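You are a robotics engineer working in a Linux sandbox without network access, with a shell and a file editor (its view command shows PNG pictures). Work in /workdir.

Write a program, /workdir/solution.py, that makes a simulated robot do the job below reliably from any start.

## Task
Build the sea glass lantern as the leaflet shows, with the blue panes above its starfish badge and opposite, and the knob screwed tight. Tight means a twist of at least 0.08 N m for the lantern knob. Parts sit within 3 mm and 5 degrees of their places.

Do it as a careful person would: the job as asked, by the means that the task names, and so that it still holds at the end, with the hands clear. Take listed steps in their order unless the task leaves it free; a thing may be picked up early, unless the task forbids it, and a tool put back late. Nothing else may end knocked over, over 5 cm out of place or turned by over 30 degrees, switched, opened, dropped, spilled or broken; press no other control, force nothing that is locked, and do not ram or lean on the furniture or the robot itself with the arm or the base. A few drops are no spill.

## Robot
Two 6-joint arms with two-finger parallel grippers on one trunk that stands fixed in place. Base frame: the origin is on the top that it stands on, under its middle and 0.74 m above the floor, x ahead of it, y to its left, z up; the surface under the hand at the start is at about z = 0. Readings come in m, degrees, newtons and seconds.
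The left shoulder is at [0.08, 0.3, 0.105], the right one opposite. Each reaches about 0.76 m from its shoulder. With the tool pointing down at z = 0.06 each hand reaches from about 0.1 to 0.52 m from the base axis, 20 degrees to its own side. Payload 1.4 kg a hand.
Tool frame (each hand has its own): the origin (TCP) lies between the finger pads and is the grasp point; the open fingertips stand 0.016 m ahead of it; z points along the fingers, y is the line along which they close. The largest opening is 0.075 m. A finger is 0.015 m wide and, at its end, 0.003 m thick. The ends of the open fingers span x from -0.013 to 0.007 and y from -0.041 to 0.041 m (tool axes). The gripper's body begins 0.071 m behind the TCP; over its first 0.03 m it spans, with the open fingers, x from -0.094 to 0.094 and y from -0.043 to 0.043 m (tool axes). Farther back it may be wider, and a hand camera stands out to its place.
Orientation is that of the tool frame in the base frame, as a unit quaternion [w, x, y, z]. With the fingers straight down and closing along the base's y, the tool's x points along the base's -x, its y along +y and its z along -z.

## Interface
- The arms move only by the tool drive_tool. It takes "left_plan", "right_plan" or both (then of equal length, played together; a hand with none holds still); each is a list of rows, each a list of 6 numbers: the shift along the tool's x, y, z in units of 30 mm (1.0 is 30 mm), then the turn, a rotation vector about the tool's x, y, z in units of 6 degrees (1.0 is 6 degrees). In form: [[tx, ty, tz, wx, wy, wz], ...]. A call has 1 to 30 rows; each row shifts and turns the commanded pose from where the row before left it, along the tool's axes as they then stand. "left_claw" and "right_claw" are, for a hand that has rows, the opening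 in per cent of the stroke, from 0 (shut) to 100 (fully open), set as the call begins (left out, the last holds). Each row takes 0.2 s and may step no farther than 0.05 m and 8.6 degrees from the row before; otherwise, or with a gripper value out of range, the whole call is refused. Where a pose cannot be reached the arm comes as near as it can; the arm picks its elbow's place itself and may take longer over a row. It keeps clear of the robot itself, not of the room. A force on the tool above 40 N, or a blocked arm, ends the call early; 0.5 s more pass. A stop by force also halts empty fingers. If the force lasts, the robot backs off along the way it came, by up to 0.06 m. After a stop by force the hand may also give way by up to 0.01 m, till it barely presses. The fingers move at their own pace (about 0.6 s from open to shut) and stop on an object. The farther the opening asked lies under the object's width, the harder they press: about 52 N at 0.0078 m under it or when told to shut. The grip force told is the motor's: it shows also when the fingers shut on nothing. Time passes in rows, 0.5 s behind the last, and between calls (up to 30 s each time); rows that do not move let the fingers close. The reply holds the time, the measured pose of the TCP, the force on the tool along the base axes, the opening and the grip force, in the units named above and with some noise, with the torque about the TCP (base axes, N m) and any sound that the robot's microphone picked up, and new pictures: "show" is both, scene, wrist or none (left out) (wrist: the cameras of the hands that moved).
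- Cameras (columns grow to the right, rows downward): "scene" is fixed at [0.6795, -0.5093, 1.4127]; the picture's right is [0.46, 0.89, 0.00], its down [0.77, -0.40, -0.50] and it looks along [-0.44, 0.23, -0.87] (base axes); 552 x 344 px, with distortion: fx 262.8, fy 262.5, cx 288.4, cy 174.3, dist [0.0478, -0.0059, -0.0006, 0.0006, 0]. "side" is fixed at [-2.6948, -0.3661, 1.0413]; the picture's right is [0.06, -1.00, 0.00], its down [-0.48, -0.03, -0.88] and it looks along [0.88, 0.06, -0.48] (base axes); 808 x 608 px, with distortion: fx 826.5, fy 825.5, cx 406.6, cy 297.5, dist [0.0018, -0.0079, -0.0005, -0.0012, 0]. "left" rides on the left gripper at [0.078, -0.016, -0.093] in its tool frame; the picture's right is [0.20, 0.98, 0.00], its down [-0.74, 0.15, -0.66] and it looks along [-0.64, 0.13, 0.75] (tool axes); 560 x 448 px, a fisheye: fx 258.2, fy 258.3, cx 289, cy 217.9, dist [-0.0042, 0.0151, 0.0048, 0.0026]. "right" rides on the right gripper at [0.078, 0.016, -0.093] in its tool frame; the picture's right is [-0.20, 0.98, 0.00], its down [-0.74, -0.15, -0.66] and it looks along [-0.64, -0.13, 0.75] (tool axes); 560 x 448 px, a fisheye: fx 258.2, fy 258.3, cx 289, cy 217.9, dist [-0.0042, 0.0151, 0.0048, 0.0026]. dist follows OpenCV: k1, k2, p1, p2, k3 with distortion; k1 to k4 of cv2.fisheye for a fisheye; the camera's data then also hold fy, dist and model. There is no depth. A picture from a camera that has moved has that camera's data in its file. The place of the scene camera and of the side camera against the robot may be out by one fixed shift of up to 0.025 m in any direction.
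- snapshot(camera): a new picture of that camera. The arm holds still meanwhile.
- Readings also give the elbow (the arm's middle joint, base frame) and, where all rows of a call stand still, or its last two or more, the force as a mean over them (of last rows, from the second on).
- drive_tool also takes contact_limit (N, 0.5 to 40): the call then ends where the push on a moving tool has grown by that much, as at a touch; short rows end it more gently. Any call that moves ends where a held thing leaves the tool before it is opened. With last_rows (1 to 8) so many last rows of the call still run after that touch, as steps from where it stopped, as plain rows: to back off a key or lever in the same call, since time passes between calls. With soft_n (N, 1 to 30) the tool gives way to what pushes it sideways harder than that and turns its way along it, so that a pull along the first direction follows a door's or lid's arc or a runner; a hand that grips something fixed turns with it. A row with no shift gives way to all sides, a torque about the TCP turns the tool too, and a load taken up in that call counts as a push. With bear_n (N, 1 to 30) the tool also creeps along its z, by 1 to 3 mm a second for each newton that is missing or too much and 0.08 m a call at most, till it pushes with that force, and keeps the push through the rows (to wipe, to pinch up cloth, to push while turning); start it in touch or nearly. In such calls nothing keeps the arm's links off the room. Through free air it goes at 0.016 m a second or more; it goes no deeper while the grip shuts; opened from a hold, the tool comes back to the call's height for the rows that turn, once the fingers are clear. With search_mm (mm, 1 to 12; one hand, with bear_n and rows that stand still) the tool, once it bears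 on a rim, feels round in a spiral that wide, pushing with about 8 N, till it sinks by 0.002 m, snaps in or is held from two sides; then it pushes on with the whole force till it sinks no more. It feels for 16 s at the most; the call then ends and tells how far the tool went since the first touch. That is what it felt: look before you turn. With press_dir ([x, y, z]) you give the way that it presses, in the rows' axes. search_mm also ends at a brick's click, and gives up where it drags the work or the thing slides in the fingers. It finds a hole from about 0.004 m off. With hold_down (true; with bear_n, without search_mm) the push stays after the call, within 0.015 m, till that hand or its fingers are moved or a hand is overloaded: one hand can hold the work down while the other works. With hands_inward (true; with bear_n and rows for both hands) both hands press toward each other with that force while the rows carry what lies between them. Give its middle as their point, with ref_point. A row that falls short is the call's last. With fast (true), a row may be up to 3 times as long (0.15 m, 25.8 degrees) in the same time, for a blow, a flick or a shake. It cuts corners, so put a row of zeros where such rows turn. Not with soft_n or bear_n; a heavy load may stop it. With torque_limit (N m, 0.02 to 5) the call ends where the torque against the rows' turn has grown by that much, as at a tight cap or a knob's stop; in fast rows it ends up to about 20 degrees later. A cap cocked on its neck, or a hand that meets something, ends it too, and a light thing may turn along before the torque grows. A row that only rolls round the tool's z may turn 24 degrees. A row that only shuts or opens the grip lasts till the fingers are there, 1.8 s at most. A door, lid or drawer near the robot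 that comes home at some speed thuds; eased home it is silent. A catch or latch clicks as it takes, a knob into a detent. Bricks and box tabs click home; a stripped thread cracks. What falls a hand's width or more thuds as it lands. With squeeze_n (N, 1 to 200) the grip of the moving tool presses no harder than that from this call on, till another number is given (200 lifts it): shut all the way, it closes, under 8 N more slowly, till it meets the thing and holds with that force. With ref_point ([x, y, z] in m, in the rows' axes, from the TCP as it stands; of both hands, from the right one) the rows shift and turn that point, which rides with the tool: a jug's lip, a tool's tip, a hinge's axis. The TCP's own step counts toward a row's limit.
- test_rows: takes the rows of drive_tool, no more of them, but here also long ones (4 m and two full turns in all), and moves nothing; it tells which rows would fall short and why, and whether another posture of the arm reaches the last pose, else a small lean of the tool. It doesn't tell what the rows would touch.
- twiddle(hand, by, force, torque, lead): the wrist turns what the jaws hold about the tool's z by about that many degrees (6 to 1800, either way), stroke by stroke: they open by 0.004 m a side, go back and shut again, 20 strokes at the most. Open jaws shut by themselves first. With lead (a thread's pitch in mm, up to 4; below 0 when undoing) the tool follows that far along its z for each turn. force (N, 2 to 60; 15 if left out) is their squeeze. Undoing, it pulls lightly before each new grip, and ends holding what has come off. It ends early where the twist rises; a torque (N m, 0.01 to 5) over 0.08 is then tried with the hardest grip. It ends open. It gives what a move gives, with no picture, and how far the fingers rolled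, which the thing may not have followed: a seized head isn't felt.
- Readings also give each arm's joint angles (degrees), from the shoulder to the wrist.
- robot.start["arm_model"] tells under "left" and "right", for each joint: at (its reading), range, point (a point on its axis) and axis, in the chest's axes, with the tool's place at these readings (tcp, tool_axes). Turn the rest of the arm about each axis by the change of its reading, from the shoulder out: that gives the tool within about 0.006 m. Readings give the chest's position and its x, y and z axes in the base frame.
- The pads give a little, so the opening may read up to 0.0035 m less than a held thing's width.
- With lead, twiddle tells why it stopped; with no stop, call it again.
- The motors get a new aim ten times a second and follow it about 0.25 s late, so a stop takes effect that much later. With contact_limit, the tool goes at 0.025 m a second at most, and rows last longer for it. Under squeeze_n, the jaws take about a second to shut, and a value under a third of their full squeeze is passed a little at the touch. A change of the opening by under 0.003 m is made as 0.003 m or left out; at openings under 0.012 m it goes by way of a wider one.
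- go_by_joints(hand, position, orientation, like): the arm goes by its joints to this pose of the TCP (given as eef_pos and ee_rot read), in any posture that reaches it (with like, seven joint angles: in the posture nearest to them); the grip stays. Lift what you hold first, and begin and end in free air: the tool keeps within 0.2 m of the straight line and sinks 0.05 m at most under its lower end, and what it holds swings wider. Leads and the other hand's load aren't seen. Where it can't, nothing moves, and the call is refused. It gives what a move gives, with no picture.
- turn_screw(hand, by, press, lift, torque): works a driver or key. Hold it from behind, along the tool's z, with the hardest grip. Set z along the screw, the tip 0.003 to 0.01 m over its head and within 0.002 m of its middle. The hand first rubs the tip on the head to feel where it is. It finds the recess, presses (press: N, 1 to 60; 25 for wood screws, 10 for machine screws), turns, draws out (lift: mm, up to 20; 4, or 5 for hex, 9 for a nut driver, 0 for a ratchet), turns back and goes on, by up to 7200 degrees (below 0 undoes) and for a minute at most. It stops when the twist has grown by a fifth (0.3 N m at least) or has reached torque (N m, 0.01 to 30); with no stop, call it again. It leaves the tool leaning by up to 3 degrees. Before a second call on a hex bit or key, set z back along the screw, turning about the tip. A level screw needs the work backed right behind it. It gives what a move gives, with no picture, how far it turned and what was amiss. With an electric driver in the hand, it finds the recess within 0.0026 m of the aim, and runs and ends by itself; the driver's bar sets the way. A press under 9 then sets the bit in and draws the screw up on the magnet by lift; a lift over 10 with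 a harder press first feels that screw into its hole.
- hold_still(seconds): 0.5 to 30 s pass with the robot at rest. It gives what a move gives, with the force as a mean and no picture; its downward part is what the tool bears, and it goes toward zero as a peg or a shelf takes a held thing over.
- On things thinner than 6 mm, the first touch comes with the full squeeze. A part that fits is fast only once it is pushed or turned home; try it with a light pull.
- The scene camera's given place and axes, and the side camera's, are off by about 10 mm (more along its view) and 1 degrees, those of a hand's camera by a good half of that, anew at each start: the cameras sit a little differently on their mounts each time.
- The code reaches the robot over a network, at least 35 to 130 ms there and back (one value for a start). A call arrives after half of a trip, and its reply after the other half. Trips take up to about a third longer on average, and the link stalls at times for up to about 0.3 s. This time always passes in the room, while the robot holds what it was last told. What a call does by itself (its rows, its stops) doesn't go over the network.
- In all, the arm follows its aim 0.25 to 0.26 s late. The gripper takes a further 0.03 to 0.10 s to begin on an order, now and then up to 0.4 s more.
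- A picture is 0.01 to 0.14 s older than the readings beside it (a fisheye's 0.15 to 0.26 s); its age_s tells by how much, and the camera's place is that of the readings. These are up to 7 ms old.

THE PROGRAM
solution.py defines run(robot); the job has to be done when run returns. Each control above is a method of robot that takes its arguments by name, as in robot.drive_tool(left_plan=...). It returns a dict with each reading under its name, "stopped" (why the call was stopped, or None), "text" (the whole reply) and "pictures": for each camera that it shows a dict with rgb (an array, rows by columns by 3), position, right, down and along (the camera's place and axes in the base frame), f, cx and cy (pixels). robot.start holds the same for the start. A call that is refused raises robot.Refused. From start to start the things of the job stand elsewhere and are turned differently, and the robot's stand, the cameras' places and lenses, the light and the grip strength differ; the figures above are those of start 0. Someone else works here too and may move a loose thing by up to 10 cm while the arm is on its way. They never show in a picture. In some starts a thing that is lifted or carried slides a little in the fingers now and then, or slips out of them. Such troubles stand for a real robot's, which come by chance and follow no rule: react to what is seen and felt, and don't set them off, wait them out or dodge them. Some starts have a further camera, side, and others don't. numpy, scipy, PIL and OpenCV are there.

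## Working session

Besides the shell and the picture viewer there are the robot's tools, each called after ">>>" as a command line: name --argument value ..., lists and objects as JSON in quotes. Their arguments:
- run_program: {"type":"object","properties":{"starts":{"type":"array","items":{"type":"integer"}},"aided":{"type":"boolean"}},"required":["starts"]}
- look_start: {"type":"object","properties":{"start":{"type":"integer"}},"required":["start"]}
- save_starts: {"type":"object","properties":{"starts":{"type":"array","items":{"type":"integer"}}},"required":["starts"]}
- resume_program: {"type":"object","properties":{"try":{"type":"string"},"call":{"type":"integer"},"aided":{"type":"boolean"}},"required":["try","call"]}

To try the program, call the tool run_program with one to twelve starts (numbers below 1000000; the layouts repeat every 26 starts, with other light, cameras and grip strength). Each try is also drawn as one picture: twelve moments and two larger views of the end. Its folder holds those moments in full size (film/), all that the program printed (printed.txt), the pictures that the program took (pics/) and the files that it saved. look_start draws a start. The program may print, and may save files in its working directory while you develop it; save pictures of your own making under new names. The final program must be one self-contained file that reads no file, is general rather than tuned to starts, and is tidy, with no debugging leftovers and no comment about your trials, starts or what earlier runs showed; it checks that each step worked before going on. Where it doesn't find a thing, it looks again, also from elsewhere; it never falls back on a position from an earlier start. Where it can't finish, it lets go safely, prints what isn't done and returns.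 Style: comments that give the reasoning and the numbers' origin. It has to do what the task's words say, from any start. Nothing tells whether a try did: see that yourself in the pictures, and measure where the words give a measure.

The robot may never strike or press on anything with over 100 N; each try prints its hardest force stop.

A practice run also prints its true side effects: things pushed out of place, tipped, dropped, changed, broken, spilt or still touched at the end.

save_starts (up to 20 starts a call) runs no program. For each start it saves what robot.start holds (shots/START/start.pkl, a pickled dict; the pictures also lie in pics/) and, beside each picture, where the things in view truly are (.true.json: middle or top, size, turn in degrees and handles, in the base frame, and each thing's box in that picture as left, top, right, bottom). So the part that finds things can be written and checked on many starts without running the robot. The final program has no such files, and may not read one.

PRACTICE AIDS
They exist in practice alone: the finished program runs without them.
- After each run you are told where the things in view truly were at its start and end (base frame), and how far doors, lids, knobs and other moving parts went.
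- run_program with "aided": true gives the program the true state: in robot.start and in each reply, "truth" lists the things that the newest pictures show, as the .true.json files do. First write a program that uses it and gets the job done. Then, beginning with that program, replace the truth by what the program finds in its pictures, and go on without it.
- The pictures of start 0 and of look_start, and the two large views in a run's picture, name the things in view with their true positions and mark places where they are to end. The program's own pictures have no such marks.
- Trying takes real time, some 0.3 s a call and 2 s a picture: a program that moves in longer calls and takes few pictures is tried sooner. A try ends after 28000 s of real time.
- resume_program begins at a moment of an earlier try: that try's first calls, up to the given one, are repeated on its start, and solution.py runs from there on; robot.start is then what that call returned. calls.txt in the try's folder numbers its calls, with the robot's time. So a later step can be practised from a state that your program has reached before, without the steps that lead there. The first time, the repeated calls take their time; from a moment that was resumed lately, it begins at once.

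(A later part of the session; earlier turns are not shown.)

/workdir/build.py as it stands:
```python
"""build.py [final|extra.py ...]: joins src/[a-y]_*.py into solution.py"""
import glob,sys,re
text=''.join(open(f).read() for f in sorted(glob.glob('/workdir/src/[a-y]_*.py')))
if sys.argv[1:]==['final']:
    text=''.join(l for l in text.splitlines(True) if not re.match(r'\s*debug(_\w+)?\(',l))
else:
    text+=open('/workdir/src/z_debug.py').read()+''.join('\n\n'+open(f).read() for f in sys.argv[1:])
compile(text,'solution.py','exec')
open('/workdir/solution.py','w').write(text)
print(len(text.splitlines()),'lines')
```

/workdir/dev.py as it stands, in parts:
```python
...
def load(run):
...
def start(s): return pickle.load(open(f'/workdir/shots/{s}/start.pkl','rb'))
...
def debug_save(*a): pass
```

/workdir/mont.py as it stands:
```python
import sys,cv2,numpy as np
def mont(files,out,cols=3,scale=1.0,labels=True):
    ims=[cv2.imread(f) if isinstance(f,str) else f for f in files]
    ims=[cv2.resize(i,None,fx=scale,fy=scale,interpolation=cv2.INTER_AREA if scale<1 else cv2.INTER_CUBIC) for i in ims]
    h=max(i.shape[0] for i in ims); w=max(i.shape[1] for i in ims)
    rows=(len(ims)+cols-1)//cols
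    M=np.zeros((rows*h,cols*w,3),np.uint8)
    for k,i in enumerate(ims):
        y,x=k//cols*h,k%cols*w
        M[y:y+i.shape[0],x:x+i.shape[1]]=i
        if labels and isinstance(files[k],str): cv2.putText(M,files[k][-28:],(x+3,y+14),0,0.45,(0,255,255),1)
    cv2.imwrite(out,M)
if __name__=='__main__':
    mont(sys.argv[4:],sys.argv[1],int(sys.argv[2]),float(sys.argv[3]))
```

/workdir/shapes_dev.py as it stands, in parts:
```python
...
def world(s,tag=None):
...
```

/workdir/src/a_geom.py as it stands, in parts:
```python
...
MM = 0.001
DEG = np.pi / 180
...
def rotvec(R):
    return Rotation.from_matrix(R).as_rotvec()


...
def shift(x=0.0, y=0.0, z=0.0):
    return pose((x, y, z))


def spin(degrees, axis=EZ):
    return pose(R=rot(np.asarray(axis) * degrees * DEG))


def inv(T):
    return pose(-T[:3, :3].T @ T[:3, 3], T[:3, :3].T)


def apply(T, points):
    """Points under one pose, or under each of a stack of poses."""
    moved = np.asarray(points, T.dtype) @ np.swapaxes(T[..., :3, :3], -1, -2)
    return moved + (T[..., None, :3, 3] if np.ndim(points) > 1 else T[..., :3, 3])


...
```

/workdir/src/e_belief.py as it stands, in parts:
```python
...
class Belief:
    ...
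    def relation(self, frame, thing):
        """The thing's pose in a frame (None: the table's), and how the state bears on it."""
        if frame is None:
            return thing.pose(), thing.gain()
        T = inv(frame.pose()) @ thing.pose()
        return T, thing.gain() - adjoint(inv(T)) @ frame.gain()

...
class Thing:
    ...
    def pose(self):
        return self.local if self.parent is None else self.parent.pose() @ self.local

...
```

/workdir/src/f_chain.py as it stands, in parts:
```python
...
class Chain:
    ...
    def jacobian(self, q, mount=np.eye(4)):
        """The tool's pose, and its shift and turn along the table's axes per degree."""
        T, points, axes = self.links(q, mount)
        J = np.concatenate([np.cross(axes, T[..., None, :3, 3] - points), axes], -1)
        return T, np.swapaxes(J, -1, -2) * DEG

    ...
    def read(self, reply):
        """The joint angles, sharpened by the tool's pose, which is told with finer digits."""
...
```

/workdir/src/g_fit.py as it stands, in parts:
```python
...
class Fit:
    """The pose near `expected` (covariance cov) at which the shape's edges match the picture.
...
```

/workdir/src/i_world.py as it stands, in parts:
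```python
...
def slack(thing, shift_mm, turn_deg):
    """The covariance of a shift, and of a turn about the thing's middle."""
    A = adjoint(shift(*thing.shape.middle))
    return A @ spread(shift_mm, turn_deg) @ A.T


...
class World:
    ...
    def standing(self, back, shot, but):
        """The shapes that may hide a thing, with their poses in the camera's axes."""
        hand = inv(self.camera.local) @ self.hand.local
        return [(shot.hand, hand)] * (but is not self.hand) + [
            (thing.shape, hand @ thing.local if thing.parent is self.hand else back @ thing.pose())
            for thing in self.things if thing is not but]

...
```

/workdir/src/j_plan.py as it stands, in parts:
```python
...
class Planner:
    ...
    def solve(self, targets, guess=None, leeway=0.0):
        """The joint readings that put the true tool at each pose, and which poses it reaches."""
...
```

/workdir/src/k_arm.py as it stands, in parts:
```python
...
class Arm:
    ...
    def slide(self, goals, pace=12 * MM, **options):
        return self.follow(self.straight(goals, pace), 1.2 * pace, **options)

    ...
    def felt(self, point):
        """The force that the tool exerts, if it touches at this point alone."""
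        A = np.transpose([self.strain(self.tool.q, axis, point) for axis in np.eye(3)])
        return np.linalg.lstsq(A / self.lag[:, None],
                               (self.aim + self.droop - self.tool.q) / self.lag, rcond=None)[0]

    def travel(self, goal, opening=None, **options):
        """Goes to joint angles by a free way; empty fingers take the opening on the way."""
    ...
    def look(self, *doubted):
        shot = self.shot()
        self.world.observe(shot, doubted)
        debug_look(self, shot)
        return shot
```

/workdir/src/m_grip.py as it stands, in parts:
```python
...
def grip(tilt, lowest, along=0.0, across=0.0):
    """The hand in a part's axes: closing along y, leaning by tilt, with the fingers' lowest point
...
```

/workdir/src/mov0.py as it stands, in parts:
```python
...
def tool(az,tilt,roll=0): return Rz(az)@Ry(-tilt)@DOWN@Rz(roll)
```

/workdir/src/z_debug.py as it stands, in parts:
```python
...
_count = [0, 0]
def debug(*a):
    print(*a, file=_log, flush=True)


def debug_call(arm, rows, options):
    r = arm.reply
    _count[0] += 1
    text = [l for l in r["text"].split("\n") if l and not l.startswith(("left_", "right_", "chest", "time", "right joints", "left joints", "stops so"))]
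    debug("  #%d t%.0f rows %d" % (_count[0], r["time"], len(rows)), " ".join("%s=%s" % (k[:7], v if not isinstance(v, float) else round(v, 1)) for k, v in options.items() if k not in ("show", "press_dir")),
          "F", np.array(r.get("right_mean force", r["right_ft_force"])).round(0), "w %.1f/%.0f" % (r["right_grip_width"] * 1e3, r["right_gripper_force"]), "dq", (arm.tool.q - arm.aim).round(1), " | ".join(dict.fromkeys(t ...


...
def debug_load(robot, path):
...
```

```bash
cd /workdir && sed -n '/CHECKPOINT post1/,/CHECKPOINT post2/p' runs/010_start1/log.txt | cut -c1-170 | head -75; sed -n '/CHECKPOINT post2/,$p' runs/010_start1/log.txt | grep -E "^(ST|TRIAL|choose|CHECK|in hand)|stop" | grep -v -E "^ST (out|\(3|low)" | cut -c1-130
```

```text
CHECKPOINT post1 call 167
choose post cost 2.6 tilt 47 let go 0.0 pickable 20
  #168 t413 rows 23 right_c=56.0 F [-7. -0. -3.] w 42.0/0 dq [-0.2 -0.1 -0.1 -0.4 -0.5 -0.5] 
   L51  board 0.71 post 0.95 post 0.96
  #169 t415 rows 6  F [-7.  1. -2.] w 42.0/0 dq [-0.1 -0.  -0.4  0.9  0.7  0.6] 
   L52  board 0.87 post 0.93 post 0.95
  #170 t416 rows 4  F [-8.  2. -2.] w 42.0/0 dq [-0.1 -0.3 -0.   0.6  0.6  0.6] 
grip miss [-1.73  0.58 -1.02 -0.22 -0.34  0.19]
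  #171 t418 rows 6 right_c=0 squeeze=200 F [-4.  1. -0.] w 17.2/53 dq [-0.1  0.1 -0.7  0.6  0.6  0.5] 
  #172 t420 rows 8  F [-8.  1. -3.] w 17.2/53 dq [-0.3  0.2 -0.8  0.1  0.3  0.2] 
   L53  board 0.83 post 0.98 post 1.00(1.9)
in hand [-1.45 -2.02 -2.55 -0.82  0.06 -0.08] opening 0.0172
  #173 t425 rows 21  F [ 3. -1.  1.] w 17.2/53 dq [-0.3  0.3 -0.4  0.6  0.9  0.8] 
   L54  base 0.99(1.9) leafl 0.95 roof 0.89 frame 0.98 board 0.61 pane 0.99 pane 1.00 board 0.97 post 0.97 post 0.99 post 0.28(1.1) post 0.40 holde 0.84 candl 0.97 knob 0
   miss [-1.3 -2.6 42.8 -0.1  0.4 -0.6] sd [0.3 0.2 0.2 0.1 0.3 0.6]
TRIAL 2 c [ 1. -1.  0.] err [ 2. -2.]
  #174 t428 rows 8  F [-3.  1. -3.] w 17.2/53 dq [-0.4 -0.1  0.  -0.6  0.5  0.4] 
   L55  base 0.96 leafl 0.89 roof 0.87 frame 0.96 board 0.64 pane 1.00 pane 0.99 board 0.97 post 1.00 post 0.97 post 0.33 post 0.45 holde 0.84 candl 0.98 knob 0.78
ST hover [-1.7  0.8 27.3  5.   4.9 -0.1] F [ 0.3  0.3 -0. ]
  #175 t429 rows 3  F [ 3. -1.  2.] w 17.2/53 dq [-0.3 -0.1  0.   0.3  0.4  0.5] 
ST low [-0.3  0.9 21.5  4.9  4.8  0.1] F [ 0.5 -0.1 -0.3]
  #176 t430 rows 5  F [-0. -2.  8.] w 17.2/53 dq [-0.2 -0.3 -0.5  0.5  0.4  0.5] 
ST (7, -3, 3) [ 0.5  1.  18.8  4.7  4.6  0.2] F [ 0.7 -0.2 -1.6]
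  #177 t433 rows 8  F [-6. -0.  3.] w 17.2/53 dq [-0.2 -0.3 -0.2  1.1 -0.1  0.6] 
ST (7, 5, 3.5) [ 6.6 -1.6 18.   5.7  4.9  0.3] F [ 0.8 -0.6 -1.3]
  #178 t436 rows 14  F [ 3. -0.  2.] w 17.2/53 dq [-0.3  0.4 -0.6  0.4  0.1  0.3] 
ST (3, 2, 6) [ 6.4 -4.  14.   2.1  1.7  0.4] F [ 0.2  0.  -0.1]
  #179 t438 rows 8  F [ 2. -1.  7.] w 17.2/52 dq [-0.2 -0.1 -0.2 -0.5  0.2  0.4] 
ST (0, 0, 10) [ 6.5 -3.7 11.1 -0.7 -1.   0.3] F [-0.  -0.1 -0.3]
  #180 t441 rows 10  F [-2. -2. 12.] w 17.2/53 dq [-0.3 -0.4 -0.5 -1.4 -1.1  1.1] 
ST down [12.4 -2.1  7.2 -0.6 -2.7  0.5] F [ 0.2 -0.2 -2. ]
   L56  base 0.94(1.9) leafl 0.90 roof 0.87 frame 0.98 board 0.60 pane 0.98 pane 1.00 board 0.97 post 0.98 post 0.99(13.8) post 0.36(2.6) post 0.49 holde 0.82 candl 0.90 
ST seen [-0.3 -0.3  9.1  0.4  3.7 -0.4] F [ 0.1 -0.2 -2. ]
  #181 t443 rows 9  F [ 1.  1. -2.] w 17.2/53 dq [-0.1  0.5 -0.3 -0.2  0.8  0.6] 
ST out [-2.4  2.7 26.8  0.6  0.6  0.1] F [-0.8  0.2  1.4]
TRIAL 2 c [ 1. -1.  0.] err [-2.  2.]
  #182 t446 rows 8  F [-3.  1. -2.] w 17.2/52 dq [-0.2  0.1 -0.3 -0.2 -0.6  0.4] 
   L57  base 0.98 leafl 0.93 roof 0.86 frame 0.98 board 0.62 pane 1.00 pane 1.00 board 0.96 post 1.00 post 0.99(2.5) post 0.41(1.3) post 0.48 holde 0.91 candl 0.92 knob 0
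ST hover [-4.3  7.  26.1  5.3  4.3  0.2] F [-0.1 -0.1 -0.2]
  #183 t447 rows 3  F [-4. -1. -1.] w 17.2/53 dq [-0.2  0.  -0.2  0.9 -0.4  0.4] 
ST low [-5.   6.  22.7  5.   5.1  0.2] F [ 0.4 -0.5 -0.6]
  #184 t448 rows 4  F [ 0. -2.  8.] w 17.2/52 dq [-0.1  0.  -0.6  0.5 -0.6  0.5] 
ST (7, -3, 3) [-2.   5.4 18.9  4.9  4.4  0.3] F [ 0.2 -0.4 -1.3]
  #185 t451 rows 8  F [-5.  0.  5.] w 17.2/53 dq [-0.4 -0.2 -0.1  0.8 -1.4  1. ] 
ST (7, 5, 3.5) [ 4.4  3.2 18.1  6.2  4.4  0.2] F [ 0.8 -0.6 -1.4]
  #186 t454 rows 14  F [ 1. -0.  8.] w 17.2/53 dq [-0.2 -0.1 -0.4 -0.3 -1.8  1.5] 
ST (3, 2, 6) [ 6.9  2.4 18.1  2.4  0.5  0.4] F [ 0.  -0.7 -1.4]
  #187 t457 rows 11  F [ 0. -1.  9.] w 17.2/53 dq [-0.1 -0.4 -0.3 -1.5 -2.5  1.5] 
ST (0, 0, 10) [11.1  3.  17.9 -0.5 -2.9  1. ] F [-0.7 -0.9 -1.6]
  #188 t459 rows 7  F [-2.  1. -2.] w 17.2/53 dq [-0.1 -0.2  0.2 -0.9 -0.3  1. ] 
ST out [ 0.3  1.1 29.4  0.  -0.1 -0.1] F [-0.4 -0.3  0.1]
TRIAL 2 c [ 1. -1.  0.] err [2. 2.]
  #189 t461 rows 9  F [-3.  0. -2.] w 17.2/52 dq [-0.2 -0.1  0.2 -0.8 -0.5 -0.2] 
   L58  base 0.94 leafl 0.91 roof 0.89 frame 0.97 board 0.63 pane 0.99 pane 1.00 board 0.98 post 1.00 post 0.98(15.5) post 0.47(2.0) post 0.47 holde 0.84 candl 0.95 knob 
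ST hover [-16.1   7.5  29.6   5.6  12.2   0.2] F [-0.4 -0.   0.1]
  #190 t464 rows 9  F [ 3. -1.  2.] w 17.2/53 dq [ 0.1  0.4 -0.4  0.5  1.1 -0.3] 
ST low [-0.5  5.6 22.5  5.   5.1 -0.1] F [-0.3 -0.   0.7]
  #191 t465 rows 4  F [ 1. -2.  5.] w 17.2/53 dq [-0.1 -0.2 -0.1  0.2 -0.   1. ] 
ST (7, -3, 3) [ 1.2  6.6 19.4  4.9  4.2  0.4] F [ 0.5 -0.5 -1.2]
  #192 t468 rows 9  F [-6.  0.  3.] w 17.2/53 dq [-0.  -0.3  0.2  0.2 -1.   1.4] 
ST (7, 5, 3.5) [ 8.9  1.1 18.3  5.7  4.5  0. ] F [ 0.2 -0.9 -1.2]
  #193 t470 rows 9  F [ 0. -1.  8.] w 17.2/53 dq [-0.  -0.1 -0.2 -0.8 -0.9  1.7] 
ST (3, 2, 6) [10.  -0.2 18.2  1.9  0.7  0.2] F [-0.3 -0.6 -1.1]
  #194 t473 rows 11  F [ 0. -2.  8.] w 17.2/53 dq [-0.1  0.  -0.7 -1.2 -1.5  1.7] 
ST (0, 0, 10) [11.9 -0.4 18.3 -0.6 -2.2  0.6] F [-0.4 -0.6 -1.7]
  #195 t475 rows 7  F [-1.  1. -2.] w 17.2/53 dq [ 0.   0.1  0.2 -1.1 -0.5  1.2] 
ST out [ 1.2  0.5 30.5  0.1 -0.3 -0.1] F [-1.2 -0.2  0.7]
TRIAL 2 c [ 1. -1.  0.] err [-2. -2.]
  #196 t477 rows 9  F [-3.  1. -2.] w 17.2/53 dq [-0.  -0.1  0.3 -0.7 -0.4  0.7] 
   L59  base 0.94 leafl 0.93 roof 0.88 frame 0.97 board 0.52 pane 0.98 pane 1.00 board 0.98 post 1.00 post 0.84 post 0.39(1.4) post 0.43 holde 0.83 candl 0.94 knob 0.77
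ST hover [-5.2  1.6 28.   4.9  5.   0.7] F [-0.5 -0.3 -0.1]
  #197 t478 rows 3  F [1. 0. 1.] w 17.2/53 dq [-0.2  0.1 -0.3  0.5 -0.6 -0.4] 
ST low [-4.7  1.1 22.6  5.1  4.9  0.1] F [ 0.2 -0.2 -0.5]
  #198 t480 rows 4  F [ 1. -1.  6.] w 17.0/54 dq [-0.  -0.2 -0.1 -0.3 -0.7  0.9] 
ST (7, -3, 3) [-1.3  3.  19.2  5.4  4.1 -0.1] F [-0.1 -0.5 -1.2]
CHECKPOINT post2 call 216
choose post cost 2.1 tilt 38 let go 0.0 pickable 28
in hand [ 0.75  0.1  -0.23  0.26 -0.54 -0.43] opening 0.0172
TRIAL 3 c [ 1. -1.  0.] err [ 2. -2.]
ST hover [-0.9  2.1 26.3  5.2  5.4  0.2] F [-0.3  0.1  0.7]
ST (7, -3, 3) [-0.8  1.6 18.8  5.1  4.8  0. ] F [ 0.6 -0.1 -1.4]
ST (7, 5, 3.5) [ 5.4 -0.4 18.   6.1  5.1  0. ] F [ 0.7 -0.7 -1.4]
ST (0, 0, 10) [15.4 -1.1 16.3 -0.1 -2.6  0.9] F [-0.4 -0.6 -1.5]
TRIAL 3 c [ 1. -1.  0.] err [-2.  2.]
ST hover [-21.8   6.2  30.5   5.4  14.4   0.9] F [-0.2  0.   0.3]
ST (7, -3, 3) [-3.6  7.3 19.   5.4  4.5  0. ] F [ 0.5 -0.3 -1.2]
ST (7, 5, 3.5) [ 4.7  4.1 18.2  6.5  4.6  0.1] F [ 0.3 -0.7 -0.9]
ST (0, 0, 10) [11.7  4.4 17.8  0.2 -2.7  1. ] F [-0.7 -0.8 -1.3]
TRIAL 3 c [ 1. -1.  0.] err [2. 2.]
ST hover [-17.3   4.5  29.7   4.6  12.4   0.1] F [-0.2  0.2  0.4]
ST (7, -3, 3) [ 0.   5.5 19.2  5.1  4.6 -0.2] F [ 0.9 -0.1 -1.4]
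ST (7, 5, 3.5) [ 8.6  2.4 18.3  6.1  4.7  0.2] F [ 0.5 -0.8 -0.9]
ST (0, 0, 10) [14.1  2.4 18.3 -0.1 -2.6  0.8] F [-0.2 -0.5 -1.5]
TRIAL 3 c [ 1. -1.  0.] err [-2. -2.]
ST hover [-17.3   0.4  30.2   4.8  11.7   0.5] F [-0.4 -0.   0.3]
ST (7, -3, 3) [-2.5 -0.1 19.1  4.7  4.2 -0.1] F [ 0.4  0.1 -0.6]
ST (7, 5, 3.5) [ 2.9 -1.1 16.3  6.2  5.   0.2] F [ 0.1 -0.7 -0.1]
ST (0, 0, 10) [ 2.5 -0.8 12.2  0.1 -0.9  0.5] F [-0.3 -0.5 -0.5]
ST down [ 3.6 -0.7  1.1 -0.4 -0.8  0.5] F [ 0.2 -0.2 -0.6]
ST seen [ 3.5 -1.2  1.4 -0.5 -0.9  0.3] F [ 0.2 -0.2 -0.6]
TRIAL 3 c [ 1. -1.  0.] err [0. 0.]
ST hover [-4.1  2.5 26.8  4.8  5.6  0.1] F [-0.5  0.3  0.6]
ST (7, -3, 3) [-2.5  2.4 18.8  4.8  4.7 -0.2] F [ 1.  -0.1 -1.3]
ST (7, 5, 3.5) [ 2.7 -1.  15.   6.   5.3 -0.2] F [ 1.3 -0.3 -0.8]
ST (0, 0, 10) [ 2.4 -0.3 11.5 -0.2 -0.5  0.1] F [ 0.3 -0.5 -0.9]
ST down [ 2.1 -1.1  0.4 -0.2 -0.6  0.1] F [ 1.8 -0.2 -2.2]
ST seen [ 2.4 -1.   1.1 -0.2 -0.6  0. ] F [ 1.8 -0.2 -2.2]
ST press 4 [ 1.4 -0.7 -3.3 -0.2 -0.2 -0. ] F [-2.1  0.2 -1.9]
ST press 8 [ -0.8   2.2 -10.    0.5   0.    0.1] F [-1.2  0.6 -6.1]
  #261 t626 rows 9  F [-8. -5.  7.] w 17.2/53 dq [ -0.2  -2.7  -3.1 -14.   -4.4   1.1] stopped in row 5 (right hand): the force on
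ST press 12 [ 7.9  0.7 -1.9  0.1 -2.2  0.5] F [ 0.9 -0.3 -1.6]
ST press 0 [ 8.2  0.6 -0.2  0.1 -2.4  0.5] F [ 1.2 -0.  -1.2]
CHECKPOINT post3 call 265
```

```bash
cd /workdir && grep -B1 -E "^ST press" runs/010_start2/log.txt | cut -c1-330;  grep -B2 -E "^ST press" runs/010_start1/log.txt | tail -22 | cut -c1-500; ls runs/010_start1 | grep -v -E "^L0" ; grep -A12 -m1 "" runs/010_start1/calls.txt
```

```text
  #73 t198 rows 7  F [-4. -0. 10.] w 17.3/56 dq [-0.4 -0.7 -0.3 -6.9 -1.3  1.1] 
ST press 4 [-0.5  0.   2.6 -0.1  0.8 -0.1] F [ 0.7  0.3 -3.9]
  #74 t201 rows 10  F [-3. -1. 17.] w 17.3/56 dq [ -0.2  -1.2  -0.8 -12.1  -2.2   1. ] 
ST press 8 [-2.4  2.9 -8.2  0.6  0.8  0.1] F [-1.4  0.5 -5.6]
  #75 t204 rows 11  F [-9. -3. 32.] w 17.3/56 dq [ -0.4  -2.   -1.2 -19.   -3.3   2.6] 
ST press 12 [ -0.5   5.7 -15.1   1.1  -0.7   0.2] F [-1.   0.2 -9.9]
  #76 t209 rows 22  F [-4. -4.  7.] w 17.3/56 dq [-0.1 -0.4 -0.1 -3.9 -0.8  1.7] 
ST press 0 [ 8.5  1.9 -1.4 -0.1 -3.5  0.6] F [ 0.8 -0.4 -2.6]
--
ST seen [ 5.3 -0.8  8.9 -0.8 -1.5  0.5] F [ 0.2 -0.8 -2.4]
  #210 t508 rows 5  F [-1. -2. 12.] w 17.0/54 dq [ 0.  -0.5 -0.4 -6.4 -2.2  1.6] 
ST press 4 [ 7.8  1.   6.6 -0.4 -2.1  0.6] F [-2.7  0.1 -2.7]
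  #211 t510 rows 8  F [-11.  -5.  24.] w 17.0/53 dq [ -0.2  -0.8  -0.9 -10.2  -3.6   1.8] 
ST press 8 [ 8.1  4.2 -1.1  0.7 -2.3  0.4] F [-3.3  0.6 -5. ]
  #212 t513 rows 9  F [-9. -6. 11.] w 17.2/54 dq [ -0.8  -2.4  -1.9 -16.4  -6.8   2.7] stopped in row 9 (right hand): the force on the tool passed its limit at 43 N (the readings are from after the stop); the commanded pose is now the measured one
  #213 t514 rows 0 sync=1 F [-3. -2. -2.] w 17.2/53 dq [-0.1  0.1 -0.1 -0.4 -0.3  0.1] 
ST press 12 [15.8 -0.5  5.8 -0.6 -5.4  1.1] F [-0.  -0.1 -0.4]
  #214 t515 rows 2  F [-6. -1.  0.] w 17.2/53 dq [-0.1  0.1 -0.  -0.2  0.2  0.2] 
ST press 0 [15.8 -0.3  5.8 -0.6 -5.4  1.2] F [ 0.1 -0.  -0.1]
--
ST seen [ 2.4 -1.   1.1 -0.2 -0.6  0. ] F [ 1.8 -0.2 -2.2]
  #259 t622 rows 8  F [-3. -2.  9.] w 17.2/53 dq [ 0.  -0.6 -0.5 -5.1 -1.3  0.4] 
ST press 4 [ 1.4 -0.7 -3.3 -0.2 -0.2 -0. ] F [-2.1  0.2 -1.9]
  #260 t624 rows 9  F [-17. -12.  30.] w 17.2/52 dq [-0.4 -1.5 -1.1 -9.2 -3.1  0.6] 
ST press 8 [ -0.8   2.2 -10.    0.5   0.    0.1] F [-1.2  0.6 -6.1]
  #261 t626 rows 9  F [-8. -5.  7.] w 17.2/53 dq [ -0.2  -2.7  -3.1 -14.   -4.4   1.1] stopped in row 5 (right hand): the force on the tool passed its limit at 40 N (the readings are from after the stop); the commanded pose is now the measured one
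  #262 t627 rows 0 sync=1 F [-9. -4.  4.] w 17.2/53 dq [-0.  -0.2 -0.2 -0.  -0.2  0.1] 
ST press 12 [ 7.9  0.7 -1.9  0.1 -2.2  0.5] F [ 0.9 -0.3 -1.6]
  #263 t628 rows 3  F [-4. -2.  1.] w 17.2/53 dq [-0.2 -0.1  0.1  0.1 -0.2  0.1] 
ST press 0 [ 8.2  0.6 -0.2  0.1 -2.4  0.5] F [ 1.2 -0.  -1.2]
calls.txt
ck_candle.pkl
ck_post0.pkl
ck_post1.pkl
ck_post2.pkl
ck_post3.pkl
ck_survey.pkl
film
film.png
log.txt
pics
printed.txt
solution.py
trail.txt
1 1.5 s drive_tool
2 3.3 s drive_tool
3 6.1 s drive_tool
4 8.9 s drive_tool
5 11.8 s drive_tool
6 14.0 s drive_tool
7 16.2 s drive_tool
8 41.4 s drive_tool
9 43.4 s drive_tool
10 44.9 s drive_tool
11 48.1 s drive_tool
12 49.9 s drive_tool
13 55.4 s drive_tool
```

```bash
cd /workdir && python - <<'E'
p='src/z_debug.py';s=open(p).read()
s=s.replace('''    _count[0] += 1
''','''    _count[0] += 1
    print(_count[0], r["time"], *arm.tool.q.round(3), *arm.aim.round(3), *r.get("right_mean force", r["right_ft_force"]), *r["right_torque"], file=open("state.txt", "a"))
''')
s=s.replace('[:400])','[:130])')
open(p,'w').write(s)
E
cat > exp/x3.py <<'E'
def run(robot):
    j = debug_load(robot, "/workdir/runs/010_start1/ck_survey.pkl"); arm, world, kit = j.arm, j.world, j.kit
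    for tilt, spot in ((0, (0.30, -0.30)), (40, (0.36, -0.33))):
        hand = shift(*spot, 0) @ spin(30) @ grip(tilt, 0)
        arm.travel(j.planner.solve((shift(z=0.03) @ hand)[None])[0][0], 0.0, rest=3, show="wrist")
        arm.look()
        for z in (5, 0, -3, -6, -10, -15, -20, -25, -20, -10, -3, 5):
            if arm.slide(shift(z=z * MM) @ hand, 3 * MM if z > 0 else 50 * MM, rest=5, touching=True):
                break
            tip = apply(world.tool.pose(), (0, 0, 0.016))
            debug("Z", z, (tip * 1e3).round(1), arm.felt(tip).round(1), arm.reply["right_torque"])
            if z == -20:
                arm.run([], 20)
                arm.run([], 2, show="wrist")
                shot = arm.shot()
                T, H = world.belief.relation(world.camera, kit.base)
                fit = Fit(shot.picture, kit.base.shape, T, slack(kit.base, 4, 2), world.standing(inv(world.camera.pose()), shot, kit.base))
                true = kit.base.pose() @ inv(fit.pose) @ inv(world.camera.local)
                debug("   seen", fit.match, (apply(true, (0, 0, 0.016)) - tip) * 1e3, rotvec(true[:3, :3] @ world.tool.pose()[:3, :3].T) / DEG)
        arm.slide(shift(z=0.04) @ hand, touching=True)
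E
python build.py exp/x3.py
```

```text
1939 lines
```

>>> resume_program --try "010_start1" --call 7

```text
start 1: the program ran to its end; ended at 52 s after 19 calls; force stops 2, the hardest at 51 N; side effects: none; picture: runs/011_start1/film.png
truly, at the start (base frame, m): lantern post middle [0.587, -0.454, 0.069], turned -45.0 degrees; lantern post middle [0.626, -0.414, 0.069], turned -45.0 degrees; lantern post middle [0.666, -0.375, 0.069], turned -45.0 degrees; lantern post middle [0.706, -0.335, 0.069], turned -45.0 degrees; blue mosaic pane middle [0.255, 0.122, 0.055], turned -44.0 degrees; green mosaic pane middle [0.138, 0.001, 0.055], turned -44.0 degrees; green mosaic pane middle [0.216, 0.081, 0.055], turned -44.0 degrees; blue mosaic pane middle [0.177, 0.041, 0.055], turned -44.0 degrees; brass candle holder middle [0.213, -0.059, 0.019], turned -44.0 degrees; battery candle middle [0.265, -0.11, 0.037], turned -44.0 degrees; lantern top frame middle [0.322, 0.002, 0.013], turned -44.0 degrees; lantern roof middle [0.576, -0.265, 0.039], turned -45.0 degrees; lantern knob middle [0.5, -0.325, 0.024], turned -1.0 degrees; lantern base middle [0.398, -0.175, 0.019], turned -45.0 degrees; lantern post board middle [0.578, -0.327, 0.012], turned -45.0 degrees; lantern pane board middle [0.249, 0.01, 0.011], turned -44.0 degrees
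truly, at the end (base frame, m): lantern post middle [0.587, -0.454, 0.069], turned -45.0 degrees; lantern post middle [0.626, -0.414, 0.069], turned -45.0 degrees; lantern post middle [0.666, -0.375, 0.069], turned -45.0 degrees; lantern post middle [0.706, -0.335, 0.069], turned -45.0 degrees; blue mosaic pane middle [0.255, 0.122, 0.055], turned -44.0 degrees; green mosaic pane middle [0.138, 0.001, 0.055], turned -44.0 degrees; green mosaic pane middle [0.216, 0.081, 0.055], turned -44.0 degrees; blue mosaic pane middle [0.177, 0.041, 0.055], turned -44.0 degrees; brass candle holder middle [0.213, -0.059, 0.019], turned -44.0 degrees; battery candle middle [0.265, -0.11, 0.037], turned -44.0 degrees; lantern top frame middle [0.322, 0.002, 0.013], turned -44.0 degrees; lantern roof middle [0.576, -0.265, 0.039], turned -45.0 degrees; lantern knob middle [0.5, -0.325, 0.024], turned -1.0 degrees; lantern base middle [0.398, -0.175, 0.019], turned -45.0 degrees; lantern post board middle [0.578, -0.327, 0.012], turned -45.0 degrees; lantern pane board middle [0.249, 0.01, 0.011], turned -44.0 degrees
```

```bash
cd /workdir && cut -c1-200 runs/011_start1/log.txt; cat > t6.py <<'E'
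from dev import *
import sys
ch=Chain(start(1),'right')
for r in np.loadtxt(sys.argv[1]):
    q,aim,W=r[2:8],r[8:14],r[14:]
    J=ch.jacobian(q)[1]/DEG
    print(int(r[0]),(q-aim).round(2),(J.T@W).round(2), (J.T@W/((q-aim)*DEG)).round(0))
E
python t6.py runs/011_start1/state.txt
```

```text
RESUMED /workdir/runs/010_start1/ck_survey.pkl dq [ 0.03  0.02 -0.03 -0.02 -0.    0.01]
  #8 t19 rows 10 right_c=0.0 F [ 1. -1. -0.] w 0.0/41 dq [-0.1  0.4 -0.2  0.1  0.4  0.5] 
   L7  base 0.84(2.6) frame 0.94 board 0.51(1.1) board 0.80(1.6) post 1.00 post 1.00 post 0.94 post 1.00 holde 0.97(1.5) candl 0.88(1.6)
  #9 t22 rows 14  F [-0. -1.  2.] w 0.0/40 dq [-0.1 -0.2 -0.1  0.3  0.3  0.2] 
Z 5 [ 300.3 -299.7    5.4] [ 0.1  0.  -1.8] [-0.06, 0.01, -0.01]
  #10 t24 rows 6  F [-0. -0.  2.] w 0.0/41 dq [-0.2 -0.1 -0.2  0.3  0.3  0.2] 
Z 0 [ 300.9 -300.2    0.4] [ 0.   0.3 -1.6] [-0.04, 0.04, -0.06]
  #11 t26 rows 6  F [ 4.  0. 16.] w 0.0/41 dq [-0.2 -0.4 -0.5  0.9  0.3 -0.6] 
Z -3 [ 300.4 -300.    -0.1] [ 0.1  0.2 -3.7] [-0.04, 0.03, 0.04]
  #12 t28 rows 6  F [ 3.  1. 22.] w 0.0/40 dq [-0.1 -0.8 -0.6  1.5  0.4 -0.4] 
Z -6 [ 299.5 -300.2   -0.9] [ 0.2  0.  -5.7] [-0.06, 0.05, 0.08]
  #13 t30 rows 6  F [ 3.  1. 28.] w 0.0/41 dq [-0.1 -0.8 -0.9  2.4  0.4 -0.3] 
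Z -10 [ 297.3 -300.6   -3.2] [ 0.5 -0.  -7. ] [-0.09, 0.02, 0.07]
  #14 t32 rows 6  F [ 6.  2. 38.] w 0.0/41 dq [ 0.1 -1.2 -1.3  3.3  1.1 -0. ] 
Z -15 [ 296.5 -301.    -4.7] [  0.6  -0.3 -10.1] [-0.14, 0.03, 0.06]
  #15 t32 rows 6  F [ 0.  2. 17.] w 0.0/0 dq [ 0.2 -2.5 -2.3  4.6  1.5  0.9] stopped in row 2 (right hand): the force on the tool passed its limit at 51 N (the readings are from after the stop); the c
  #16 t33 rows 0 sync=1 F [-1.  1.  4.] w 0.0/1 dq [ 0.1 -0.1 -0.1  0.   0.1  0. ] 
  #17 t35 rows 5  F [-0.  1. -2.] w 0.0/0 dq [ 0.1 -0.1  0.4 -0.5  0.5  0.2] 
  #18 t38 rows 11 right_c=0.0 F [ 2. -0.  0.] w 0.0/0 dq [ 0.1  0.2 -0.3  0.8  0.6  0.6] 
   L8  base 0.93(1.4) leafl 0.95(4.9) roof 0.75 frame 0.94 board 0.69(1.0) board 0.96 post 1.00 post 0.97 post 0.91 post 0.97 candl 0.90 knob 0.88
  #19 t41 rows 14  F [0. 1. 2.] w 0.0/0 dq [ 0.1 -0.2 -0.2  0.7  0.5  0.1] 
Z 5 [ 365.1 -326.8    9.5] [ 1.   0.  -1.3] [-0.02, 0.02, -0.09]
  #20 t43 rows 6  F [-3.  0.  5.] w 0.0/0 dq [-0.  -0.  -0.4  1.1  0.6 -0.3] 
Z 0 [ 364.6 -326.5    4.3] [ 0.9  0.2 -1. ] [-0.07, 0.02, 0.02]
  #21 t45 rows 6  F [-6. -2. 16.] w 0.0/0 dq [-0.1 -0.4 -0.5  1.5 -0.3  0.7] 
Z -3 [ 364.5 -325.2    3.7] [ 2.6  0.3 -3.7] [-0.07, 0.1, -0.07]
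  #22 t46 rows 6  F [-10.  -3.  22.] w 0.0/0 dq [-0.3 -0.7 -0.6  1.9 -1.   0.8] 
Z -6 [ 363.8 -325.1    1.7] [ 4.   0.5 -5.9] [-0.1, 0.14, -0.05]
  #23 t48 rows 6  F [-15.  -5.  32.] w 0.0/0 dq [-0.5 -1.  -0.8  2.6 -1.5  0.7] 
Z -10 [ 363.1 -325.1   -0.3] [ 5.9  1.2 -8.7] [-0.16, 0.1, -0.05]
  #24 t49 rows 6  F [-10.  -1.  16.] w 0.0/0 dq [-0.7 -2.5 -1.6  4.2 -1.8  0.8] stopped in row 2 (right hand): the force on the tool passed its limit at 51 N (the readings are from after the stop); th
  #25 t50 rows 0 sync=1 F [-2. -0.  4.] w 0.0/1 dq [-0.1 -0.1 -0.1  0.2 -0.1  0. ] 
  #26 t52 rows 5  F [-3.  1. -1.] w 0.0/0 dq [-0.1  0.1  0.2 -0.7 -0.7  0.2] 
8 [-0.12  0.44 -0.18  0.14  0.42  0.53] [-0.22  0.04 -0.18 -0.18  0.18  0.03] [103.   5.  55. -75.  25.   3.]
9 [-0.06 -0.19 -0.08  0.27  0.32  0.24] [-0.15 -0.38 -0.3   0.11  0.18 -0.01] [135. 114. 212.  23.  32.  -2.]
10 [-0.16 -0.11 -0.2   0.27  0.33  0.18] [-0.07 -0.31 -0.25  0.12  0.06  0.07] [ 23. 165.  71.  26.  10.  20.]
11 [-0.15 -0.4  -0.5   0.92  0.3  -0.64] [ 0.12 -3.67 -4.13 -0.19  0.17 -0.07] [-44. 522. 477. -12.  32.   6.]
12 [-0.14 -0.76 -0.64  1.49  0.36 -0.38] [ 0.32 -4.97 -5.11  0.21  0.14 -0.06] [-129.  372.  459.    8.   23.    8.]
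13 [-0.13 -0.83 -0.87  2.37  0.42 -0.34] [ 0.35 -6.27 -6.23  0.46  0.21 -0.02] [-149.  432.  410.   11.   29.    4.]
14 [ 0.07 -1.22 -1.26  3.33  1.07 -0.03] [ 0.57 -8.61 -8.9   0.32  0.27 -0.01] [478. 404. 404.   5.  15.  28.]
15 [ 0.24 -2.47 -2.34  4.6   1.51  0.88] [ 0.5  -3.86 -3.51  0.5  -0.03  0.06] [119.  89.  86.   6.  -1.   4.]
16 [ 0.12 -0.15 -0.07  0.01  0.13  0.01] [ 0.24 -0.76 -0.35  0.43 -0.1   0.05] [ 116.  294.  302. 1748.  -46.  371.]
17 [ 0.11 -0.07  0.37 -0.51  0.54  0.2 ] [ 0.28  0.4   0.4  -0.09 -0.14  0.02] [ 147. -323.   61.   11.  -15.    6.]
18 [ 0.06  0.23 -0.31  0.8   0.61  0.61] [-0.09 -0.14 -0.77 -0.47  0.07 -0.02] [-89. -36. 142. -34.   6.  -2.]
19 [ 0.05 -0.2  -0.19  0.71  0.47  0.12] [ 0.09 -0.44 -0.47 -0.11 -0.12  0.09] [ 94. 125. 143.  -9. -14.  40.]
20 [-0.02 -0.02 -0.41  1.06  0.58 -0.35] [ 0.01 -1.02 -0.28  0.34 -0.19  0.05] [ -29. 2936.   39.   18.  -19.   -8.]
21 [-0.13 -0.4  -0.53  1.5  -0.25  0.71] [-0.9  -3.65 -2.74 -0.08 -0.26  0.14] [405. 524. 295.  -3.  58.  11.]
22 [-0.28 -0.71 -0.56  1.88 -0.99  0.78] [-1.25 -5.03 -3.42  0.14 -0.36  0.18] [256. 407. 349.   4.  21.  13.]
23 [-0.53 -1.04 -0.77  2.55 -1.46  0.74] [-1.75 -7.28 -4.83  0.2  -0.6   0.22] [188. 403. 359.   4.  23.  17.]
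24 [-0.73 -2.48 -1.57  4.22 -1.79  0.83] [-0.49 -3.58 -1.66  0.54 -0.44  0.1 ] [39. 83. 61.  7. 14.  7.]
25 [-0.12 -0.09 -0.1   0.16 -0.09  0.  ] [-0.11 -0.97 -0.59  0.05 -0.12  0.02] [ 53. 641. 354.  18.  78. 273.]
26 [-0.12  0.1   0.21 -0.66 -0.7   0.19] [ 0.35  0.5   1.32  0.74 -0.15  0.13] [-173.  290.  355.  -64.   12.   40.]
```

```bash
cd /workdir && python - <<'E'
import pickle,cv2,numpy as np
ims=[]
for f,c in (('runs/010_start1/L054.pkl',(262,55)),('runs/009_start1/L010.pkl',(262,55)),('runs/009_start1/L011.pkl',(262,55)),('runs/009_start2/L010.pkl',(262,55))):
    d=pickle.load(open(f,'rb'));im=d['data']['rgb'][...,::-1]
    ims.append(cv2.resize(im[0:110,200:330],None,fx=6,fy=6,interpolation=cv2.INTER_CUBIC))
cv2.imwrite('v/a.png',np.vstack([np.hstack(ims[:2]),np.hstack(ims[2:])]))
E
```

```text
(no output)
```

View /workdir/v/a.png

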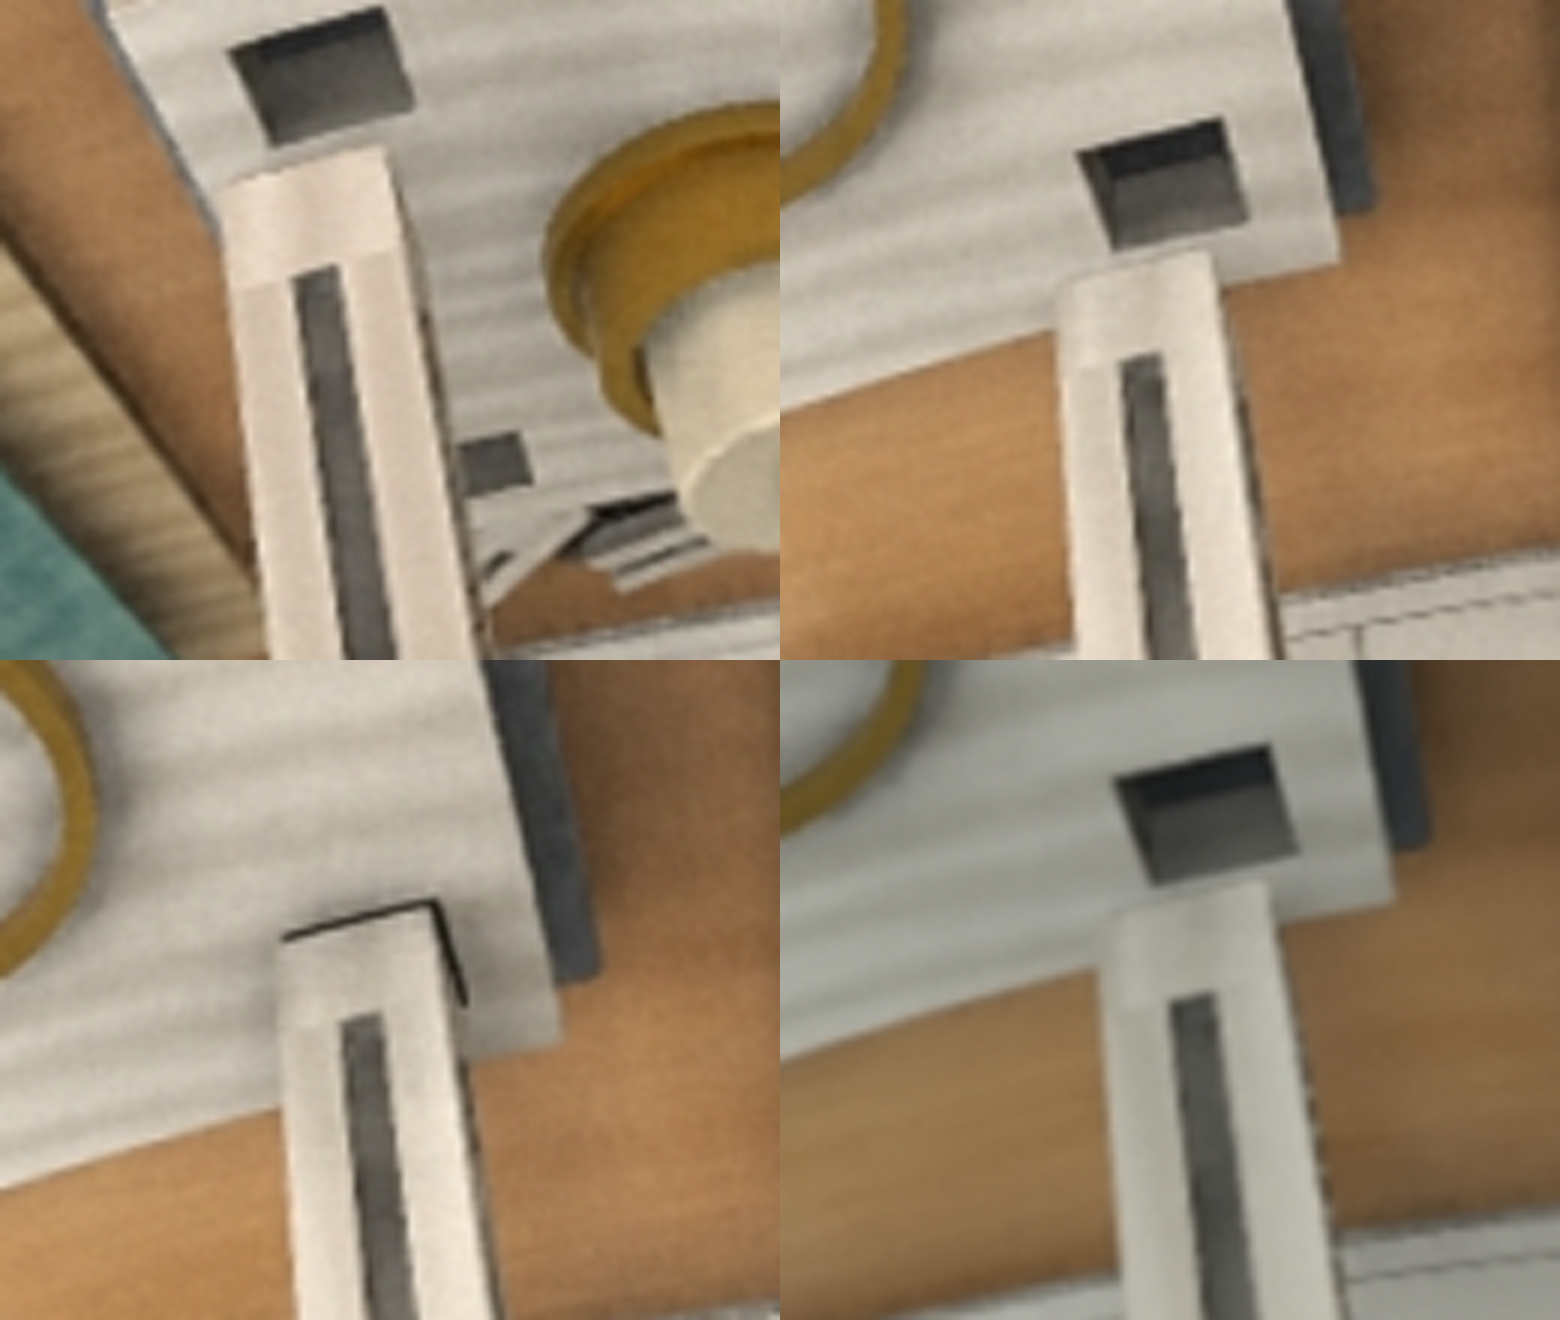

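```bash
cd /workdir
python - <<'E'
import numpy as np,glob
np.set_printoptions(precision=2,suppress=True,linewidth=200)
for f in sorted(glob.glob('/workdir/runs/010*/trail.txt')):
    d=np.loadtxt(f);pace=d[:,1];mv=d[:,2:8];dq=d[:,8:14];q=d[:,14:20];ld=d[:,20:26]
    print(f,len(d))
    for k in range(6):
        s=''
        for lo,hi in((0,.1),(.1,.3),(.3,1),(1,5),(5,200)):
            for sg in(1,-1):
                m=(sg*mv[:,k]>lo)&(sg*mv[:,k]<=hi)
                s+=' %s%2d %5.2f/%.2f'%('+-'[sg<0],m.sum(),dq[m,k].mean(),dq[m,k].std()) if m.sum()>1 else ' '*14
        print('J%d'%(k+1),s,' err sd %.2f'%(dq+ld)[:,k].std())
E
```

```text
/workdir/runs/010_start1/trail.txt 93
J1  +19 -0.27/0.15 -13 -0.18/0.11 + 9 -0.24/0.11 - 6 -0.05/0.14               -19 -0.10/0.16 + 2 -0.40/0.12 -10 -0.06/0.13 + 6 -0.12/0.15 - 7 -0.07/0.12  err sd 0.11
J2  + 9  0.09/0.10 - 4  0.14/0.10 +13  0.02/0.15               + 8 -0.15/0.28 - 2  0.34/0.14 +31  0.02/0.19 -10  0.22/0.17 +10 -0.08/0.18 - 4  0.01/0.29  err sd 0.18
J3                                            - 3  0.36/0.36 +24 -0.42/0.30 - 8 -0.15/0.35 +11 -0.19/0.27 -31 -0.08/0.40 + 8 -0.21/0.30 - 6  0.08/0.31  err sd 0.31
J4                                            - 4  0.79/0.30 + 4 -0.49/0.27 -26  0.78/0.49 +28 -0.40/0.31 - 9  0.63/0.48 + 9 -0.11/0.30 -12  0.68/0.33  err sd 0.33
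J5  + 8 -0.03/0.37 -16  0.01/0.35 + 7 -0.64/0.21 -15  0.53/0.19 + 6 -0.40/0.09 -11  0.47/0.21               -16  0.62/0.17 + 5 -0.65/0.14 - 3  0.71/0.15  err sd 0.18
J6  +10 -0.04/0.45 -16  0.01/0.43 +17 -0.59/0.19 - 9  0.56/0.09 +12 -0.54/0.19 - 8  0.59/0.10 + 3 -0.37/0.07 - 5  0.39/0.22 + 6 -0.70/0.18 - 5  0.68/0.10  err sd 0.19
/workdir/runs/010_start2/trail.txt 35
J1  +10 -0.02/0.13 - 3 -0.03/0.03 + 5 -0.01/0.07 - 2 -0.01/0.18               - 3  0.07/0.01                             + 3  0.06/0.13 - 6  0.26/0.22  err sd 0.18
J2                - 2  0.11/0.01 + 7 -0.24/0.12               + 6 -0.05/0.25               + 9 -0.21/0.28               + 5  0.02/0.20 - 2  0.01/0.04  err sd 0.25
J3                              + 3  0.07/0.04               + 6 -0.07/0.26               + 6 -0.25/0.14 -10  0.41/0.51 + 5  0.07/0.35 - 4 -0.30/0.26  err sd 0.43
J4  + 2  0.37/0.10                                           + 2 -0.26/0.27 - 8  0.74/0.39 + 4 -0.48/0.16 - 8  0.60/0.34 + 5 -1.09/0.34 - 5  0.98/0.26  err sd 0.41
J5  + 8 -0.08/0.43 - 2  0.19/0.36 + 3 -0.67/0.11 - 8  0.60/0.15 + 2 -0.27/0.16 - 4  0.64/0.12 + 2 -0.35/0.11 - 2  0.58/0.25 + 2 -0.66/0.01                err sd 0.26
J6  + 7 -0.10/0.40 - 4  0.40/0.27 + 7 -0.45/0.11 - 3  0.17/0.39 + 3 -0.47/0.23 - 3  0.90/0.14                             + 2 -0.71/0.07 - 4  0.86/0.11  err sd 0.29
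```

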